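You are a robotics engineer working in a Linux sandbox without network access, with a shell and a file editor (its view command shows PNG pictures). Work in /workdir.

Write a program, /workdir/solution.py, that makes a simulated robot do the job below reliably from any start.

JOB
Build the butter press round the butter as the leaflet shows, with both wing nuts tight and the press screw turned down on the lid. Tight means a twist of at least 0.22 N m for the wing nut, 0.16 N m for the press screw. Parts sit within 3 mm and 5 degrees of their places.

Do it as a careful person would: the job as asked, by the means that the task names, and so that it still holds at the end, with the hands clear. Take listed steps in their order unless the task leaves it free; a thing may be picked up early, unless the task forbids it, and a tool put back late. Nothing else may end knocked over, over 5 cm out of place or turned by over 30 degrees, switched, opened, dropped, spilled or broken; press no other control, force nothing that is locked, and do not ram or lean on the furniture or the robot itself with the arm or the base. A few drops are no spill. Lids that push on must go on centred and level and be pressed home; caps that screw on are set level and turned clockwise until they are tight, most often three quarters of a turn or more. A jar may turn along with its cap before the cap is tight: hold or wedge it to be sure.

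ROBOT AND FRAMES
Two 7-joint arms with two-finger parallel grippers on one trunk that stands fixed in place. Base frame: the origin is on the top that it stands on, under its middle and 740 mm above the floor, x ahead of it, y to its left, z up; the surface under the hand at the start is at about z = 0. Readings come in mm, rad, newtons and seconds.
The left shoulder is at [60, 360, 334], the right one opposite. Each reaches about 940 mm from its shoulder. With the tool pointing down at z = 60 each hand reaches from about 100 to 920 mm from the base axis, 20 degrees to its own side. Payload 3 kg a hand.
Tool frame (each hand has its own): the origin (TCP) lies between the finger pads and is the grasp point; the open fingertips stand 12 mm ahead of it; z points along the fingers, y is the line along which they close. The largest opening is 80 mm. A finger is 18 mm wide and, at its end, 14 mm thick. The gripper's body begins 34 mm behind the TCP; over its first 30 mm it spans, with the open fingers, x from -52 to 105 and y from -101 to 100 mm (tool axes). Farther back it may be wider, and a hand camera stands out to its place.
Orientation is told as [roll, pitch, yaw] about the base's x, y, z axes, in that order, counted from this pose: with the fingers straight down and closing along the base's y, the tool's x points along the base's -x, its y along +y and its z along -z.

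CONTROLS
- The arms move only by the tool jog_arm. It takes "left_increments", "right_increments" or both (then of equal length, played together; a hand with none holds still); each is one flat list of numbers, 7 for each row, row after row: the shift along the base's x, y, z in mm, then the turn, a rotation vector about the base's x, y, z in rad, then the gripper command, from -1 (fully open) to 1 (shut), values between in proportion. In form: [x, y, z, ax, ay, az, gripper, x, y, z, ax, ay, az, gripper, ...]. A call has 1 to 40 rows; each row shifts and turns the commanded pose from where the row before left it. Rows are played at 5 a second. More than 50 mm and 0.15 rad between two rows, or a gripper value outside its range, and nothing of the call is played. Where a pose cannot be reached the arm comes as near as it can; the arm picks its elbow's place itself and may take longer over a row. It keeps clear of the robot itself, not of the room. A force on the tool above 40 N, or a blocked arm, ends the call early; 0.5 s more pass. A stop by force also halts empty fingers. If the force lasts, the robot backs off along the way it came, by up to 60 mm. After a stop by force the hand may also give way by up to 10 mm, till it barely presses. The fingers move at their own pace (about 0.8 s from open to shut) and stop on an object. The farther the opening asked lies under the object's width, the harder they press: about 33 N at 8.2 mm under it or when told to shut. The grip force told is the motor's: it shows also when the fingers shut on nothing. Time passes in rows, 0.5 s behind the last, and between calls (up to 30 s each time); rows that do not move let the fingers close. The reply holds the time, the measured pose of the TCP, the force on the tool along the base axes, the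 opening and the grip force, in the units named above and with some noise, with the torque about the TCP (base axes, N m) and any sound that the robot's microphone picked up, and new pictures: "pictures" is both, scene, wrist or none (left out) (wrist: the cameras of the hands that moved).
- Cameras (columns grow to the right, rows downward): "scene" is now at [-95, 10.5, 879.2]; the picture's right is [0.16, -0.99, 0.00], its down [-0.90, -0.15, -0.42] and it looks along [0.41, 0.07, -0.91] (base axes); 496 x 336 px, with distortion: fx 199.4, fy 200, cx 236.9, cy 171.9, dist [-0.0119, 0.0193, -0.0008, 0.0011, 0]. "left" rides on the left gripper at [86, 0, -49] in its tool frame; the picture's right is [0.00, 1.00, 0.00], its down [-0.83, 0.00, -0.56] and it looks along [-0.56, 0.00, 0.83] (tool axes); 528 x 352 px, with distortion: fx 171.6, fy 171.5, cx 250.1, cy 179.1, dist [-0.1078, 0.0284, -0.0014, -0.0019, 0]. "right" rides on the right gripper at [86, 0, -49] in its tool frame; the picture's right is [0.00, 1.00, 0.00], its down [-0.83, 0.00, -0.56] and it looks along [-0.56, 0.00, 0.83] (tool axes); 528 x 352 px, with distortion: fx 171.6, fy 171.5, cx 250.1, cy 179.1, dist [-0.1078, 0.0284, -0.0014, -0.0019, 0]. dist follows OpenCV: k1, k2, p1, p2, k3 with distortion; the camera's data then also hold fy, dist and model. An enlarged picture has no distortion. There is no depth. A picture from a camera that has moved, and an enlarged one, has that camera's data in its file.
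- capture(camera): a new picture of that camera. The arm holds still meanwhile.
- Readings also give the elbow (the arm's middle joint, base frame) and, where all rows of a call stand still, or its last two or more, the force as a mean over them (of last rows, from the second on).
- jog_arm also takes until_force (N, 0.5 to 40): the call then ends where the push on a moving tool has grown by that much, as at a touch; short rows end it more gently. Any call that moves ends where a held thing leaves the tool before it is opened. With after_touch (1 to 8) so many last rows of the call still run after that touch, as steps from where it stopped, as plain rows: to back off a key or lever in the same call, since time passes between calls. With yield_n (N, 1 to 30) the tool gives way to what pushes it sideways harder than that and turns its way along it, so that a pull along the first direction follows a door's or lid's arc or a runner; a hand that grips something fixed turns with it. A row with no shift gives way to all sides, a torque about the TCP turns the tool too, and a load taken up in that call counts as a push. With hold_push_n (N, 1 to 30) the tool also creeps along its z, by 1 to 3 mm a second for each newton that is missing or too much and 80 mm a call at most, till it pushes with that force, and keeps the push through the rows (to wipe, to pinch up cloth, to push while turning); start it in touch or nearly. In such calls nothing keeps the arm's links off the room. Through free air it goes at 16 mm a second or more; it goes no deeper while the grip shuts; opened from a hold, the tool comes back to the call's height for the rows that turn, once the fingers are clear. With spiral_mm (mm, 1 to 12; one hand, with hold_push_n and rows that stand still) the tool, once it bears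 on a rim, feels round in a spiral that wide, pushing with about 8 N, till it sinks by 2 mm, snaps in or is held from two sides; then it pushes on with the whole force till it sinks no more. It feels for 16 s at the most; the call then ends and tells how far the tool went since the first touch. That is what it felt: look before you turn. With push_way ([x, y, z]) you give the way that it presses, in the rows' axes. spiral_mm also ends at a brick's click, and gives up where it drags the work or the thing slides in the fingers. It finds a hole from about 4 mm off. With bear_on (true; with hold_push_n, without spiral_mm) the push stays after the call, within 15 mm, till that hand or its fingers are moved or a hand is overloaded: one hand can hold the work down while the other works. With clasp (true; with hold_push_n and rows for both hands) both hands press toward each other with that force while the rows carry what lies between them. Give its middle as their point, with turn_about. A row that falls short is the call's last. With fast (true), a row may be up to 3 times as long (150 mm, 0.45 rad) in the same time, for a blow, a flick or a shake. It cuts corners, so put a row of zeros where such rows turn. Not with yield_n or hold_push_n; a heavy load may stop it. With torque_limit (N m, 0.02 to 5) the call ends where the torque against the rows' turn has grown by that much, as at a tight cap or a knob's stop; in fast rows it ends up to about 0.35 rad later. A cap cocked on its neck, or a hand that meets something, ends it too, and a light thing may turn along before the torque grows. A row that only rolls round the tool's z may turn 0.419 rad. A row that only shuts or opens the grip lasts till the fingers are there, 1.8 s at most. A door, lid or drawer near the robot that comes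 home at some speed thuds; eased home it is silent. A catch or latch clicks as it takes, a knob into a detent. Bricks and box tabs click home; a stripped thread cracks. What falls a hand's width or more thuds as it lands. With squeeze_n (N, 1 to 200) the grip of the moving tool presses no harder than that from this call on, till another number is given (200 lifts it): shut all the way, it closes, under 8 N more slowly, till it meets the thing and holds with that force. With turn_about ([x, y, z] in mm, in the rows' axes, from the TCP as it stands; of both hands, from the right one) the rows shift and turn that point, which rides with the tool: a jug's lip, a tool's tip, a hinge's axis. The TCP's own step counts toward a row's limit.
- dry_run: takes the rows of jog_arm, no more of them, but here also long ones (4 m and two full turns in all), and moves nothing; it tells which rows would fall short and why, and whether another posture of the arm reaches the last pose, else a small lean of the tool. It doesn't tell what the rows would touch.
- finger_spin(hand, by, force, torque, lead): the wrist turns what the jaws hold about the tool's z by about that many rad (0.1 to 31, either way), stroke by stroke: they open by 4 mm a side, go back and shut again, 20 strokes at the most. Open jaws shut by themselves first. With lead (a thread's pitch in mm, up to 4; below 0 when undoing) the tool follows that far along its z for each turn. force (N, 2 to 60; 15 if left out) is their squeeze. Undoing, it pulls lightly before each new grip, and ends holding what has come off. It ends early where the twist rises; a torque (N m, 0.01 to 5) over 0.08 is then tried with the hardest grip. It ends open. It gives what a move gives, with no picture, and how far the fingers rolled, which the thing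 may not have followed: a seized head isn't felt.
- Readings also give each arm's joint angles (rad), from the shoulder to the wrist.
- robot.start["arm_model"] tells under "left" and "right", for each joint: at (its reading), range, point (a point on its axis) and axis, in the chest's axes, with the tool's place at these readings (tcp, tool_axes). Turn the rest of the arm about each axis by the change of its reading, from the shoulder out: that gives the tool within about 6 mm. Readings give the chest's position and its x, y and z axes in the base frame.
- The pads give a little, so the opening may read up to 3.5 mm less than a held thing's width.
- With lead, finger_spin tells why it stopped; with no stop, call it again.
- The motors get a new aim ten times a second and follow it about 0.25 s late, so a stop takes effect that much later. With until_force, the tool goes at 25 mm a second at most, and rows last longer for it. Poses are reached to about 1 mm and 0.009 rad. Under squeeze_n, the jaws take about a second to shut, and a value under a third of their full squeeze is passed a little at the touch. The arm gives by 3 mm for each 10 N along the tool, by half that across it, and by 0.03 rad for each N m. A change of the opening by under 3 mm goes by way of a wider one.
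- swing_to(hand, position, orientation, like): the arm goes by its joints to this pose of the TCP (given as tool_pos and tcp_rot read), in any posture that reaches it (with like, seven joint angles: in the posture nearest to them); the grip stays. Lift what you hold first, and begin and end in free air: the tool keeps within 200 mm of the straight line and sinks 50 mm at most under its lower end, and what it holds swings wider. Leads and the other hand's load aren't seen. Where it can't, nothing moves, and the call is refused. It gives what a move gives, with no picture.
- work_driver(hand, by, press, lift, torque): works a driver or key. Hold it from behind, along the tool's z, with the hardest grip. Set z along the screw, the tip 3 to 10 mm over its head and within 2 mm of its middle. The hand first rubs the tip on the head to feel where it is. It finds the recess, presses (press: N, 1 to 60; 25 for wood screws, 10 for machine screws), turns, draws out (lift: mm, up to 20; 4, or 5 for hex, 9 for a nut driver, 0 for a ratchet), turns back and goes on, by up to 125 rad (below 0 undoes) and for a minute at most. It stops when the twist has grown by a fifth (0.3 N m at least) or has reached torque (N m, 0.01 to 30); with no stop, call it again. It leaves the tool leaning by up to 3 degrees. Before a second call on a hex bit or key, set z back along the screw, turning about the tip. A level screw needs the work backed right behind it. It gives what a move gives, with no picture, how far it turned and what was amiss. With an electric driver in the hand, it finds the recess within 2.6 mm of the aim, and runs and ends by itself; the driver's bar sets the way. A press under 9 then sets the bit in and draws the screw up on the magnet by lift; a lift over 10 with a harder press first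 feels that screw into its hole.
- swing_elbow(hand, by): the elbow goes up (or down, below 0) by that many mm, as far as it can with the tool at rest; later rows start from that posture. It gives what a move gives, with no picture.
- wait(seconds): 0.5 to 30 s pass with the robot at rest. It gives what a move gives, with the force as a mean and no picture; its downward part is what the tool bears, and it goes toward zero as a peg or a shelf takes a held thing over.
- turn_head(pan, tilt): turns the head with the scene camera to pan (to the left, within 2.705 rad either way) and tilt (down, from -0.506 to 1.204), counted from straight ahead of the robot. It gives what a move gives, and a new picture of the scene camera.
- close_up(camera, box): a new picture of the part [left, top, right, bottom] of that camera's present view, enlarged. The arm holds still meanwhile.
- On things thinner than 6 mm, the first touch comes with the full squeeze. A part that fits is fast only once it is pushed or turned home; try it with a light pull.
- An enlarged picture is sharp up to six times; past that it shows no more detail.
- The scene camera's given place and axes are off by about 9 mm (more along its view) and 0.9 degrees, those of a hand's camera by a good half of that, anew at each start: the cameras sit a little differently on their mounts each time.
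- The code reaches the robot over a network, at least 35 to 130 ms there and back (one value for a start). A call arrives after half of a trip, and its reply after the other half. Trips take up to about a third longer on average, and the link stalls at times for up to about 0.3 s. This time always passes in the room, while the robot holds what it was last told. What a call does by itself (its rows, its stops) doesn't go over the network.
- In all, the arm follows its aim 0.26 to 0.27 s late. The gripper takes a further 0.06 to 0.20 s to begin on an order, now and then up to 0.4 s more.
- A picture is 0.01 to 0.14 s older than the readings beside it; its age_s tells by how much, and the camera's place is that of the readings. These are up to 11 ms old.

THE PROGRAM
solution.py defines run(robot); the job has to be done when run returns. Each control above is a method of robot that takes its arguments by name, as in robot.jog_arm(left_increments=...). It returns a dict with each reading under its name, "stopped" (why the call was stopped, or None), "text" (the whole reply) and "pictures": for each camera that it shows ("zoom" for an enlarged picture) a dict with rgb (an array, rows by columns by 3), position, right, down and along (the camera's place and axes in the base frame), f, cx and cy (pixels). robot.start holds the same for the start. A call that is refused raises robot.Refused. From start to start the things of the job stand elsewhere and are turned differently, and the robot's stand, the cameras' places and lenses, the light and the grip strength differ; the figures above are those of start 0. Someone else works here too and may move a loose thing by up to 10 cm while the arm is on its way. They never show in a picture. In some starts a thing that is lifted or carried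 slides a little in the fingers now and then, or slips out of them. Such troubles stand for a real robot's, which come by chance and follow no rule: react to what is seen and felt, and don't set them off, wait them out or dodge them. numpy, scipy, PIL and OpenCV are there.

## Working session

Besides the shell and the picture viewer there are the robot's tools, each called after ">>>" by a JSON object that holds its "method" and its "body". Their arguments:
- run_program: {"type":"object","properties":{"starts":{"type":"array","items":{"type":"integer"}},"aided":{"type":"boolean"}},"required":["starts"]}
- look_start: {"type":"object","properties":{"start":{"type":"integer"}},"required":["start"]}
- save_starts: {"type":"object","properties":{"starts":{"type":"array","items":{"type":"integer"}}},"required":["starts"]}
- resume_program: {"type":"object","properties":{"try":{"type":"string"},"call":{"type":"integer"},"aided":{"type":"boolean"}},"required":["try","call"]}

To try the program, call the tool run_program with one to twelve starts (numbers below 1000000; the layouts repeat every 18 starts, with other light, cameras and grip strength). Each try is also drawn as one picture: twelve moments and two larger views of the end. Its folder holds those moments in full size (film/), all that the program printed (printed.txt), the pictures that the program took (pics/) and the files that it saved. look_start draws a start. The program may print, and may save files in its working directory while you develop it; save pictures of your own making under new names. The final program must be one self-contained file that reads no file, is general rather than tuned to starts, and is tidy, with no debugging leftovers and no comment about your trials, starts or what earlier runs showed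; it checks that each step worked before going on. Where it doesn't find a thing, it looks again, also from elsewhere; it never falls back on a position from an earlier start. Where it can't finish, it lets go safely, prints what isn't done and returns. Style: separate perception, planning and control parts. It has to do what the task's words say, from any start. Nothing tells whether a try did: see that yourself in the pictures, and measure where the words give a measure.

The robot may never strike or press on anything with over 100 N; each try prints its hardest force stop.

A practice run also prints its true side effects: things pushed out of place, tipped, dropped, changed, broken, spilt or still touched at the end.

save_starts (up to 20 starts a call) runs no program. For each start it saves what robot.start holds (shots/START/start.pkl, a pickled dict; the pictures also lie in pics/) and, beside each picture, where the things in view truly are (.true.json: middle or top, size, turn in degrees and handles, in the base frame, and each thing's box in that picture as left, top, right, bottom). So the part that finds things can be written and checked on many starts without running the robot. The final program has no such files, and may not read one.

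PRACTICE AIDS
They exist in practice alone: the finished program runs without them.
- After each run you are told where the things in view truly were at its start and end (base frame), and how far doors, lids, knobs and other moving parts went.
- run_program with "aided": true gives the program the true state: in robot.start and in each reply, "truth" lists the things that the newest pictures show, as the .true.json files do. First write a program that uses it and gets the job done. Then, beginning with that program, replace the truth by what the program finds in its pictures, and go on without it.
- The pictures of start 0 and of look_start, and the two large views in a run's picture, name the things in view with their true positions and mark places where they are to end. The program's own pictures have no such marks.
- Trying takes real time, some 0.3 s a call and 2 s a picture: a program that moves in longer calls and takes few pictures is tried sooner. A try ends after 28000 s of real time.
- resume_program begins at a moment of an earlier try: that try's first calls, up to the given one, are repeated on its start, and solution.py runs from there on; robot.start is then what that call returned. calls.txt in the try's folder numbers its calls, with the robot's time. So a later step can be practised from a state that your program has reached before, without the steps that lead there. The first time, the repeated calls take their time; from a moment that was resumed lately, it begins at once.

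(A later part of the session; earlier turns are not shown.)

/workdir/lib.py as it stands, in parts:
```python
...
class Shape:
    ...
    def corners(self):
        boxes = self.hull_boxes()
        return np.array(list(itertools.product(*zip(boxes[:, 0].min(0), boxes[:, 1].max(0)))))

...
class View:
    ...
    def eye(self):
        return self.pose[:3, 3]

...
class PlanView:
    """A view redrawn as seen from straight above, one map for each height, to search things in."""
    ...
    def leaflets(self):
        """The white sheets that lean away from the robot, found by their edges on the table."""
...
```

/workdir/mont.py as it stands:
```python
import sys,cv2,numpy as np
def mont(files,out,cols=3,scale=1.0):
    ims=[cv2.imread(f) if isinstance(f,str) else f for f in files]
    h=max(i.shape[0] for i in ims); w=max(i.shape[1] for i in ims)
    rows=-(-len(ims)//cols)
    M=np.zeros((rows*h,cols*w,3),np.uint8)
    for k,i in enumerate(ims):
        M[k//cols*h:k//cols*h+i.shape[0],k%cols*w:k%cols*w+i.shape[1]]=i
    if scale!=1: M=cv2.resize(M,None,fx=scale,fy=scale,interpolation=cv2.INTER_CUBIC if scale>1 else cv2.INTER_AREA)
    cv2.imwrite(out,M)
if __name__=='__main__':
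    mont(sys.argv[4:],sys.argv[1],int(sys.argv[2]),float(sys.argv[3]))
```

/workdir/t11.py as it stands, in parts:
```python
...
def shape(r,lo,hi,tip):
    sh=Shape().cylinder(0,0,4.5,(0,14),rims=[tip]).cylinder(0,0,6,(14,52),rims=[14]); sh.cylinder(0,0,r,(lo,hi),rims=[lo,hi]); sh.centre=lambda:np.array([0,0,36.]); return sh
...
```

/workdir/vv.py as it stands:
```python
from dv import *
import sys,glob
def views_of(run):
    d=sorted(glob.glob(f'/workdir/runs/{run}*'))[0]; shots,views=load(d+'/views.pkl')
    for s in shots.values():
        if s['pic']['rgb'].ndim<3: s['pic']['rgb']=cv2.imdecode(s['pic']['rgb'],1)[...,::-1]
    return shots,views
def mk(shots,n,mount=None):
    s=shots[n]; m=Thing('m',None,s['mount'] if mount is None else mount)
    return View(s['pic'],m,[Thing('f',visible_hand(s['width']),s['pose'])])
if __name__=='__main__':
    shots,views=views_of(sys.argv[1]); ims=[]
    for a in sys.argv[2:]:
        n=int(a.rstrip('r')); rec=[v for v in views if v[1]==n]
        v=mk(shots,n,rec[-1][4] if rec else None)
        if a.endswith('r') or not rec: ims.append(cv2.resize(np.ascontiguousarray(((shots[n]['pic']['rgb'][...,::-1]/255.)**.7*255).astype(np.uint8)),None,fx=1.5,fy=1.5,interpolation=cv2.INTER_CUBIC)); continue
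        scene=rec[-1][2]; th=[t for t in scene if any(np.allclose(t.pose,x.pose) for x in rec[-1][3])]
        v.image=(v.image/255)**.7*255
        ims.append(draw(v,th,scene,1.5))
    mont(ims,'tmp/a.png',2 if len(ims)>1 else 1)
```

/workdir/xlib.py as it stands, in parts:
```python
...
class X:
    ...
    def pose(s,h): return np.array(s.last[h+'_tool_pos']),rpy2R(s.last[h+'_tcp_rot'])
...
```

View /workdir/tmp/a.png

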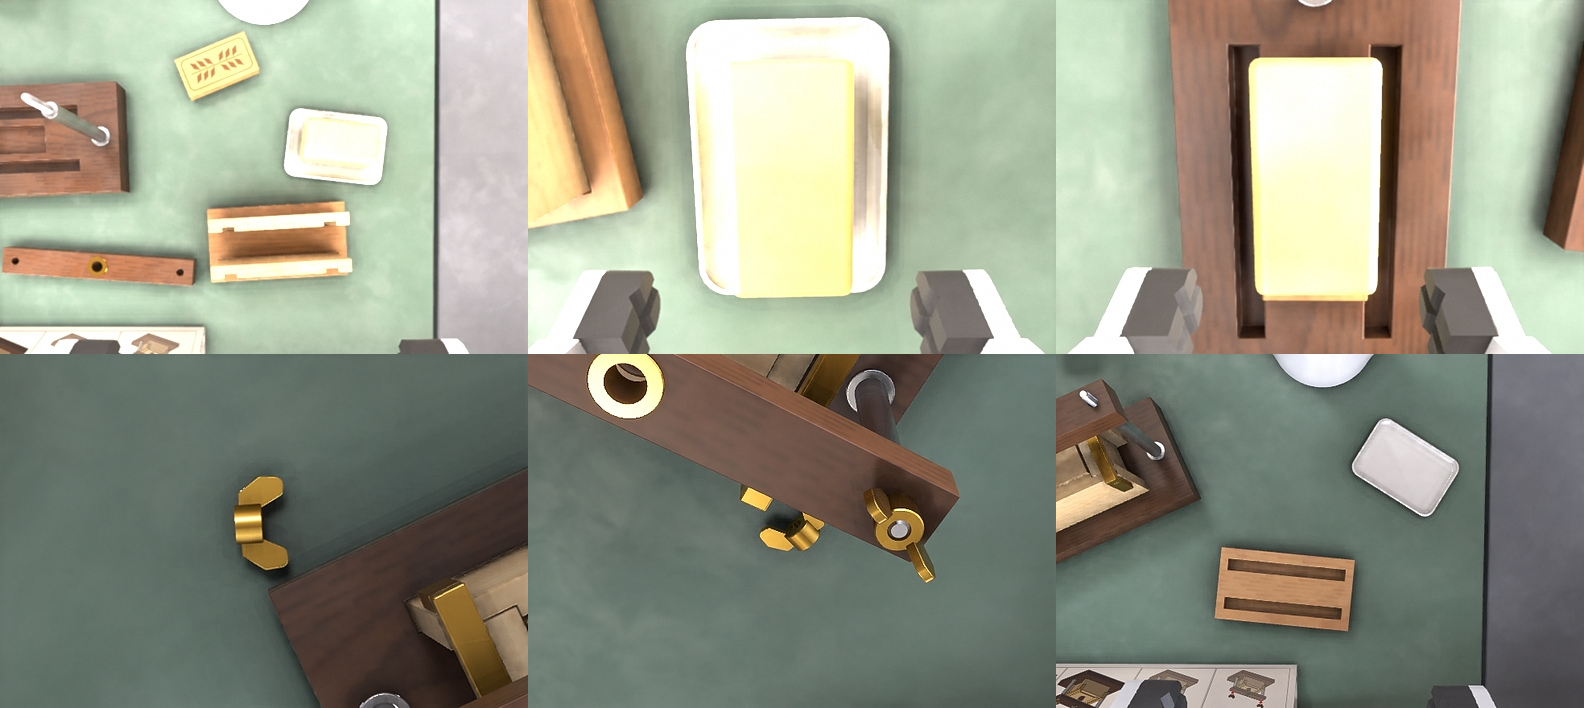

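```bash
cd /workdir && cat > m.py <<'E'
from dv import *
from vv import views_of, mk
for run in '042_start159','042_start178','042_start163':
  shots,views=views_of(run)
  for n in [k for k in shots if 26<k<75][:6]:
    v=mk(shots,n)
    if v.eye[2]<400: continue
    p=PlanView(v)
    print(run,n,[(t.pose[:3,3].round(), t.shape.corners()[:,1].max().round()) for t in p.leaflets()])
E
./py m.py; cat xlib.py | head -60; cat x11.py | head -50
```

```text
042_start159 28 [(array([545.,  96.,   0.]), np.float64(190.0))]
042_start159 31 [(array([ 422., -511.,    0.]), np.float64(81.0)), (array([545.,  -9.,   0.]), np.float64(129.0))]
042_start159 37 [(array([393., 383.,   0.]), np.float64(97.0)), (array([458., 385.,   0.]), np.float64(97.0)), (array([544., 140.,   0.]), np.float64(142.0))]
042_start159 40 []
042_start159 43 [(array([545.,  46.,   0.]), np.float64(168.0))]
042_start159 46 [(array([496., 153.,   0.]), np.float64(115.0))]
042_start178 28 [(array([524., 130.,   0.]), np.float64(216.0))]
042_start178 31 [(array([ 424., -512.,    0.]), np.float64(82.0)), (array([525.,  22.,   0.]), np.float64(104.0))]
042_start178 37 [(array([523., 171.,   0.]), np.float64(167.0))]
042_start163 29 [(array([545.,  73.,   0.]), np.float64(215.0))]
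042_start163 32 [(array([ 421., -510.,    0.]), np.float64(82.0)), (array([544.,  -9.,   0.]), np.float64(129.0))]
042_start163 38 [(array([543., 145.,   0.]), np.float64(137.0))]
import numpy as np, pickle, cv2
from scipy.spatial.transform import Rotation as Rot
R0=np.diag([-1.,1,-1])
def rpy2R(r): return Rot.from_euler('xyz',r).as_matrix()@R0
def R2rpy(R): return Rot.from_matrix(R@R0).as_euler('xyz')
def rv(v): return Rot.from_rotvec(v).as_matrix()
def Rz(a): return rv([0,0,a])
def Ry(a): return rv([0,a,0])
def Rx(a): return rv([a,0,0])
CAMP=np.array([86,0,-49.]); CAMZ=np.array([-.562,0,.827])
class X:
    def __init__(s,robot):
        s.r=robot; s.last=dict(robot.start); s.g={'left':-1,'right':-1}; s.shots=[]
    def upd(s,r):
        s.last.update(r); return r
    def pose(s,h): return np.array(s.last[h+'_tool_pos']),rpy2R(s.last[h+'_tcp_rot'])
    def rows(s,h,p,R,step=40,astep=.14):
        p0,Rr=s.pose(h); d=np.array(p,float)-p0; w=Rot.from_matrix(R@Rr.T).as_rotvec()
        n=int(max(1,np.ceil(np.linalg.norm(d)/step),np.ceil(np.linalg.norm(w)/astep)))
        return [[*(d/n),*(w/n),s.g[h]]]*n
    def jog(s,h,rows,**k):
        r=None
        for i in range(0,len(rows),40):
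            r=s.upd(s.r.jog_arm(**{h+'_increments':[float(x) for row in rows[i:i+40] for x in row]},**k))
            if r['stopped']: print('STOP',r['stopped']); break
        return r
    def go(s,h,p,R,step=40,verbose=True,**k):
        r=s.jog(h,s.rows(h,p,R,step),**k)
        p1,R1=s.pose(h)
        if verbose: print(h,'go',np.round(p,1),'err',np.round(p1-p,2),np.round(Rot.from_matrix(R1@R.T).as_rotvec(),4),'q',s.last[h+'_joint angles'],'F',s.last[h+'_force'],'t',s.last['clock'])
        return r
    def view(s,h,target,dist,yaw,pitch=0,roll=0):
        R=Rz(yaw)@Ry(pitch)@Rx(roll)@R0
        c=np.array(target)-dist*(R@CAMZ)
        return s.go(h,c-R@CAMP,R)
    def shot(s,h,box=None,tag=''):
        r=s.r.capture(camera=h) if box is None else s.r.close_up(camera=h,box=[int(b) for b in box])
        pic=list(r['pictures'].values())[0]
        s.shots.append(dict(pic=pic,hand=h,tag=tag,box=box,truth=r.get('truth'),pose=s.pose(h) if h!='scene' else None))
        return r
    def zoom(s,h,z,tag='',c=(250,179)):
        w,hh=264/z,176/z
        return s.shot(h,[c[0]-w,c[1]-hh,c[0]+w,c[1]+hh],tag)
    def save(s,f='shots.pkl'): pickle.dump(s.shots,open(f,'wb'))
def still(x,h,n=2,**k): return x.jog(h,[[0,0,0,0,0,0,x.g[h]]]*n,**k)
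def width2g(w): return 1-2*w/80
def grip(x,h,w,**k):
    x.g[h]=width2g(w); return still(x,h,1,**k)
def yawR(deg):
    a=(deg+90)%180-90
    return Rz(np.radians(a))@R0

def _dump_mould(self, tag, hand):
    view = hand.look(self.press.surroundings(0))
    B = [t for t in _state['truth'] if NAMES.get(t['name']) == 'board']
    rows = []
    for t in _state['truth']:
        p = apply(inverse(self.press.pose), t['centre'])
        if NAMES.get(t['name']) in ('side', 'end', 'clamp') and norm(p[:2]) < 100:
            rows.append(f"{NAMES[t['name']][0]}({p[0]:.0f} {p[1]:.1f} {p[2]:.0f} t{t['tilt']})")
    note('MOULD', tag, agreement([view], self.press, self.scene), ' '.join(sorted(rows)), view, self.press)
def _pat(self, hand, place):
    hand.set_opening(0)
    hand.go(raised(place, 17))
    hand.touch(raised(place, 3), 8, row=2)
    note('pat', difference(place, hand.pose), hand.force)
    hand.ease(raised(place, 25)); hand.set_opening(25); hand.go(raised(place, 62))
def _work(self):
    rng = np.random.default_rng()
    self.persist(self.calibrate); self.survey()
    for name in ['plate', 'side', 'side', 'end']: self.persist(self.fit_part, STEPS[name])
    step = STEPS['end']
    plan = self.get_ready(self.planner(step).searches(self.parts(step), False))
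    hand, seat = plan.hand, inverse(self.press.pose) @ plan.goal
    self.take(plan); self.carry(plan); self.sight(plan, seat, plan.held, 0.11)
    first = True
    for deg in (4, -4, 7, -7, 10):
        home = self.press.pose @ seat @ shift(z=32) @ turn(x=np.radians(deg)) @ shift(z=-32) @ inverse(plan.held)
        home = raised(home, 32 * abs(np.radians(deg)) * .5)
        hand.go(raised(home, plan.hover + 5))
        ok = self.push_home(step, hand, home)
        note('TILTED', deg, ok)
        self.release(plan)
        if first: self.book(plan.part, seat); first = False
        place = self.press.pose @ seat @ plan.grasp
        hand.go(raised(place, 62))
        _dump_mould(self, 'after', hand)
        _pat(self, hand, place)
        _dump_mould(self, 'patted', hand)
        if deg == 10: break
        hand.set_opening(29); hand.go(raised(place, 22)); hand.touch(place, 5); hand.set_opening(0)
        plan.held = inverse(plan.grasp); note('width', hand.width)
        hand.ease(raised(place, plan.hover))
    self.plan = None
    step = STEPS['clamp']
    for _ in range(3):
        plan = self.get_ready(self.planner(step).searches(self.parts(step), False))
        if plan.step: break
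        self.move_aside(plan)
    hand, seat = plan.hand, inverse(self.press.pose) @ plan.goal
    self.take(plan); self.carry(plan); self.sight(plan, seat, plan.held, 0.11)
```

```bash
cd /workdir && wc -l src/* && grep -n "def \|^class " src/c_perception.py | head -120
```

```text
   249 src/a_geometry.py
   190 src/b_kit.py
   526 src/c_perception.py
   707 src/d_planning.py
   205 src/e_control.py
   579 src/f_job.py
  2456 total
17:class View:
20:    def __init__(self, picture, mount, fingers=()):
30:    def pose(self):
34:    def eye(self):
37:    def project(self, points):
41:    def shows(self, points, scene=(), border=4):
51:    def cover(self, things, margin):
61:    def colours(self):
71:    def likeness(self, colour):
80:def sample(image, pixels):
85:class EdgeMatch:
88:    def __init__(self, view, thing, scene, reach):
103:    def _search(self, along, reach):
114:    def errors(self, spread):
122:    def jacobian(self, frame):
131:def match_edges(views, things, scene, reach):
136:def agreement(views, thing, scene):
142:def support(views, thing, scene):
148:def fit(views, things, loose, scene, reach=4.0, pivot=shift()):
177:class PlanView:
183:    def __init__(self, view):
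192:    def claim(self, things, margin=-1.5):
196:    def redraw(self, image, height):
199:    def colour_map(self, colour, height):
202:    def edge_maps(self, height):
213:    def gather(self, maps, layers, cells, points):
219:    def guesses(self, kind, count):
246:    def tint(self, thing):
254:    def outlines(self, mask, least):
260:    def leaflets(self):
278:    def clutter(self, known):
291:def best_fit(views, thing, scene, play, starts, pivot=shift()):
301:def settle(views, thing, scene, reach=0, spin=0.0, both_ways=True):
311:def fit_held(views, part, scene, tool):
329:def fit_seated(views, part, scene):
337:def has_tipped(view, side, scene):
345:def overlaps(thing, scene):
355:def rate(plan, thing, scene, both_ways=True):
363:def still_there(plans, thing, scene):
373:def detect(plans, name, scene, least=0.45):
395:def evidence(view, kind, scene, margin=0.5):
397:    def tint(palette):
407:class Silhouettes:
410:    def __init__(self, views, kind, scene):
416:    def blur(self, width, point):
420:    def scores(self, centres, turns):
428:    def search(self, around, reach, count=600):
453:    def score(self, thing):
457:def look_alikes(kind):
468:def buried(thing, scene):
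475:def tidied(thing):
485:def locate(views, name, scene, around, hints):
487:    def rating(thing):
490:    def refine(poses):
505:def landing(start, end, scene):
512:def suspects(plans, name, scene, likely):
```

```bash
cd /workdir && sed -n 175,395p src/c_perception.py
```

```text
class PlanView:
    """A view redrawn as seen from straight above, one map for each height, to search things in."""

    CELL, DIRECTIONS = 2.0, 12
    REGION = (0, 740), (-620, 700)

    def __init__(self, view):
        self.view, self.likeness, self.maps = view, functools.cache(view.likeness), {}
        cells = np.stack(np.meshgrid(*(np.arange(*ends, 10.0) for ends in self.REGION), [0.0]), -1).reshape(-1, 3)
        cells = cells[view.shows(cells), :2]
        axes = [np.arange(low, high, self.CELL) for low, high in zip(cells.min(0) - 10, cells.max(0) + 10)]
        self.grid = np.stack(np.meshgrid(*axes, indexing="ij"), -1)
        self.free = None
        self.claim([])

    def claim(self, things, margin=-1.5):
        """Leaves only those pixels free that neither the fingers nor these things cover."""
        self.free = np.pad(1 - self.view.cover(things + self.view.fingers, margin)[2:-2, 2:-2], 2)

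    def redraw(self, image, height):
        return sample(image, self.view.project(np.dstack([self.grid, np.full(self.grid.shape[:2], height)])))

    def colour_map(self, colour, height):
        return self.redraw(self.likeness(colour) * self.free, height)

    def edge_maps(self, height):
        """For each direction, how surely an edge that runs that way passes through each cell."""
        if height not in self.maps:
            image = self.redraw(np.log(self.view.image + 20), height)
            x, y = (cv2.Sobel(image, cv2.CV_32F, *order) / 8 for order in ((0, 1), (1, 0)))
            xx, xy, yy = (x * x).sum(2), (x * y).sum(2), (y * y).sum(2)
            ways = np.linspace(0, 2 * np.pi, self.DIRECTIONS, endpoint=False, dtype=np.float32)[:, None, None]
            along = (xx + yy) / 2 + (xx - yy) / 2 * np.cos(ways) + xy * np.sin(ways)
            self.maps[height] = (xx + yy - along) / (xx + yy + 5 * along + 0.04 ** 2)
        return self.maps[height]

    def gather(self, maps, layers, cells, points):
        """For each cell the mean over points, counted from that cell, each read from its layer of maps."""
        strides = [maps.shape[2], 1]
        offsets = layers * maps[0].size + np.round(points[:, :2] / self.CELL).astype(int) @ strides
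        return maps.take(offsets[:, None] + cells @ strides, mode="clip").mean(0)

    def guesses(self, kind, count):
        """The likeliest poses of a standing thing of this kind, by its upper edges and its colours."""
        shape = kind.shape
        upper = (np.abs(shape.tangents[:, 2]) < 0.8) & ~shape.blocks(1e5 * UP, shape.points)
        upper &= shape.points[:, 2] > min(height for *_, height in kind.patches) - 3
        chosen = np.flatnonzero(upper)[::max(1, upper.sum() // 50)]
        points, slants = shape.points[chosen], np.arctan2(shape.tangents[chosen, 1], shape.tangents[chosen, 0])
        heights, levels = np.unique(kind.foot + 2 * np.round(points[:, 2] / 2), return_inverse=True)
        edges = np.concatenate([self.edge_maps(height) for height in heights])
        tints = np.array([self.colour_map(colour, kind.foot + height) for colour, *_, height in kind.patches])
        spots = np.array([(x, y, k) for k, (_, xs, ys, _) in enumerate(kind.patches) for x in xs for y in ys])
        window = max(int(np.ptp(shape.corners()[:, :2], axis=0).min() / self.CELL), 15)
        cells = np.argwhere(cv2.blur(tints.max(0), (window, window)) > 0.04)
        best, best_yaw = np.zeros((2, *self.grid.shape[:2]), np.float32)
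        steps = int(kind.period * np.hypot(*points[:, :2].T).max() / 3.5) + 1
        for yaw in np.linspace(0, min(kind.period, np.pi), steps, endpoint=False):
            tint = self.gather(tints, spots[:, 2], cells, apply(turn(z=yaw), spots))
            likely = cells[tint > 0.15]
            ways = np.round((slants + yaw) / np.pi * self.DIRECTIONS).astype(int) % self.DIRECTIONS
            score = self.gather(edges, levels * self.DIRECTIONS + ways, likely, apply(turn(z=yaw), points))
            score *= tint[tint > 0.15] ** 0.4
            better = score > best[tuple(likely.T)]
            best[tuple(likely[better].T)], best_yaw[tuple(likely[better].T)] = score[better], yaw
        peaks = map(tuple, np.argwhere((best == cv2.dilate(best, np.ones((7, 7)))) & (best > 0.2)))
        peaks = sorted(peaks, key=lambda cell: -best[cell])[:count]
        return [shift(*self.grid[cell], kind.foot) @ turn(z=best_yaw[cell]) for cell in peaks]

    def tint(self, thing):
        """How well the thing's spots have their colours, from 0 to 1."""
        values = []
        for colour, xs, ys, height in thing.kind.patches:
            pixels = self.view.project(apply(thing.pose, list(itertools.product(xs, ys, [height]))))
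            values.append(np.mean(sample(self.likeness(colour), pixels) * sample(self.free, pixels)))
        return float(np.prod(values) ** (1 / len(values)))

    def outlines(self, mask, least):
        """The table points of each patch of a mask that has at least so many square mm."""
        count, labels = cv2.connectedComponents(cv2.morphologyEx(mask.astype(np.uint8), cv2.MORPH_OPEN, np.ones((2, 2))))
        patches = (self.grid[labels == label] for label in range(1, count))
        return [patch for patch in patches if len(patch) * self.CELL ** 2 > least]

    def leaflets(self):
        """The white sheets that lean away from the robot, found by their edges on the table."""
        found = []
        for patch in self.outlines(self.colour_map(WHITE, 0) > 0.25, 2000):
            ys, first = np.unique(patch[:, 1], return_index=True)
            xs = patch[first, 0]
            slants = np.linspace(-0.4, 0.4, 81)
            gaps = xs - slants[:, None] * ys
            fronts = np.percentile(gaps, 25, axis=1)
            on_edge = np.abs(gaps - fronts[:, None]) < 3
            k = on_edge.sum(1).argmax()
            low, high = ys[on_edge[k]][[0, -1]]
            if on_edge[k].sum() * self.CELL > 130 and xs.min() > 300:
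                middle = (low + high) / 2
                pose = shift(fronts[k] + slants[k] * middle - 1, middle) @ turn(z=-slants[k]) @ turn(y=LEAFLET_LEAN)
                found.append(Thing("leaflet", Shape().solid((0, 60), span((high - low) / 2 + 2), (0, 300)), pose))
        return found

    def clutter(self, known):
        """Whatever is neither mat nor a known thing, as boxes to keep clear of."""
        self.claim(known, margin=8)
        redness, _, brightness = self.view.colours[0].transpose(2, 0, 1)
        foreign = redness + 0.15 * brightness.clip(-0.3, 0.5) > 0.14
        found = []
        for patch in self.outlines(self.redraw(foreign * self.free, 0) > 0.5, 500):
            middle, size, degrees = cv2.minAreaRect(patch.astype(np.float32))
            shape = Shape().solid(span(size[0] / 2), span(size[1] / 2), (0, CLUTTER_HEIGHT))
            found.append(Thing("clutter", shape, shift(*middle) @ turn(z=np.radians(degrees))))
        return found


def best_fit(views, thing, scene, play, starts, pivot=shift()):
    """Fits the thing from several starting poses, keeps the best, and tells how well it agrees."""
    trials, others = [thing.at(pose) for pose in starts], [other for other in scene if other is not thing]
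    for trial in trials:
        fit(views, [trial], {trial: play}, others, pivot=pivot)
    scores = [agreement(views, trial, others) for trial in trials]
    thing.pose = trials[int(np.argmax(scores))].pose
    return max(scores)


def settle(views, thing, scene, reach=0, spin=0.0, both_ways=True):
    """Fits a resting thing that may be so far off and so much turned; a standing one both ways round if they differ."""
    pivot = shift(*thing.shape.centre()) @ inverse(righting(thing.pose[2, :3]))
    period, steps = thing.kind.period if is_upright(thing.pose) else np.pi, np.arange(-reach, reach + 1, 5)
    count = int(spin * np.ptp(thing.shape.corners()) / 15)
    yaws = list(np.arange(-count, count + 1) * spin / max(count, 1)) + [np.pi] * (both_ways and period > np.pi)
    starts = [thing.pose @ pivot @ shift(x, y) @ turn(z=yaw) @ inverse(pivot) for x in steps for y in steps for yaw in yaws]
    return best_fit(views, thing, scene, ON_TABLE * [1, 1, 1, 1, 1, period > 0], starts, pivot)


def fit_held(views, part, scene, tool):
    """Fits a held part. It is taken to sit as it was gripped, unless a slid pose agrees clearly better.

    A single view shows a slide poorly; with a second one it is looked for farther, and believed sooner.
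    """
    held, slid, single = inverse(tool) @ part.pose, part.at(part.pose), len(views) == 1
    spin = np.array([0, 0, 0, 0, 0, 0.2 * (part.name in ("lid", "nut"))])       # these are held by a round stem
    pivots = 0.07 * (np.arange(-1, 2) if single else np.arange(-4, 5))
    starts = [tool @ shift(z=z) @ turn(y=pivot) @ held for z in (0, 4) for pivot in pivots]
    others, play = [thing for thing in scene if thing is not part], LOOSELY_HELD * [1 if single else 4, 1, 1, 1, 1, 1]
    firm = best_fit(views, part, others, FIRMLY_HELD + spin, [tool @ shift(x) @ held for x in (0, -1, 1)], inverse(held))
    loose = best_fit(views, slid, others, play + spin, starts, inverse(held))
    if loose > firm + .02: note('  held', firm, loose, difference(held, inverse(tool) @ slid.pose), part, slid)  # DEBUG
    if loose > firm + (0.11 if single else 0.03):
        part.pose = slid.pose
    return max(firm, loose)


def fit_seated(views, part, scene):
    """Fits a part that should be on its seat. Two views can also tell whether it is resting on one end."""
    size, middle = np.ptp(part.shape.corners()[:, :2], axis=0), shift(*part.shape.centre())
    across = np.eye(3)[size.argmin()]
    cocked = [part.pose @ shift(z=5) @ middle @ turn(*across * rise / size.max()) @ inverse(middle) for rise in span(10)]
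    return best_fit(views, part, scene, SEATED, [part.pose] + cocked * (len(views) > 1), middle)


def has_tipped(view, side, scene):
    """Whether a side leans in its groove."""
    foot, others = shift(z=5), [thing for thing in scene if thing is not side]
    starts = [side.pose @ foot @ turn(x=roll) @ inverse(foot) for roll in (0, 0.08, 0.14, -0.14)]
    scores = [best_fit([view], side.at(start), others, IN_GROOVE, [start], foot) for start in starts]
    return max(scores) > scores[0] + 0.2


def overlaps(thing, scene):
    """Whether the thing's middle lies within another part of the kit, other than its holder."""
    for other in scene:
        if other.kind and other.name != thing.kind.holder:
            middle, corners = apply(inverse(other.pose), thing.centre()), other.shape.corners()
            if (middle > corners.min(0) - 3).all() and (middle < corners.max(0) + 3).all():
                return True
    return False


def rate(plan, thing, scene, both_ways=True):
    """Fits the thing to a plan's view, and tells how surely it stands there."""
    shown = plan.view.shows(apply(thing.pose, thing.shape.points)).mean()
    if shown < 0.6 or plan.tint(thing) < 0.05:
        return 0.0
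    return settle([plan.view], thing, scene, both_ways=both_ways) * plan.tint(thing) ** 0.3 * shown


def still_there(plans, thing, scene):
    others = [other for other in scene if other is not thing and other.kind]
    trials = [(plan, thing.at(thing.pose)) for plan in plans]
    score, trial = max(((rate(plan, trial, others, False), trial) for plan, trial in trials), key=lambda pair: pair[0])
    if score < .6: note('  still', score, trial)  # DEBUG
    if score > 0.5:
        thing.pose = trial.pose
    return score > 0.5


def detect(plans, name, scene, least=0.45):
    """A thing of this kind that is not in the scene yet, or None. Its holder is searched first."""
    kind = KINDS[name]
    holders = [thing for thing in scene if thing.name == kind.holder]
    sockets = [holder.pose @ turn(z=yaw) @ shift(*socket, kind.foot)
               for holder in holders for yaw in (0, np.pi) for socket in kind.sockets]
    for plan in plans:
        plan.claim([thing for thing in scene if thing not in holders])
    for anywhere, least in (False, 0.3), (True, least):
        rated = []
        for plan in plans:
            for pose in plan.guesses(kind, 3) if anywhere else sockets:
                thing = Thing(name, kind.shape, pose, kind)
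                rated.append((rate(plan, thing, scene), thing))
        rated = [(score, thing) for score, thing in rated if not overlaps(thing, scene)]
        score, thing = max(rated, key=lambda pair: pair[0], default=(0, None))
        note('detect', name, anywhere, sorted([r[0] for r in rated])[::-1][:4])  # DEBUG
        if score > least:
            return thing
    return None


def evidence(view, kind, scene, margin=0.5):
```

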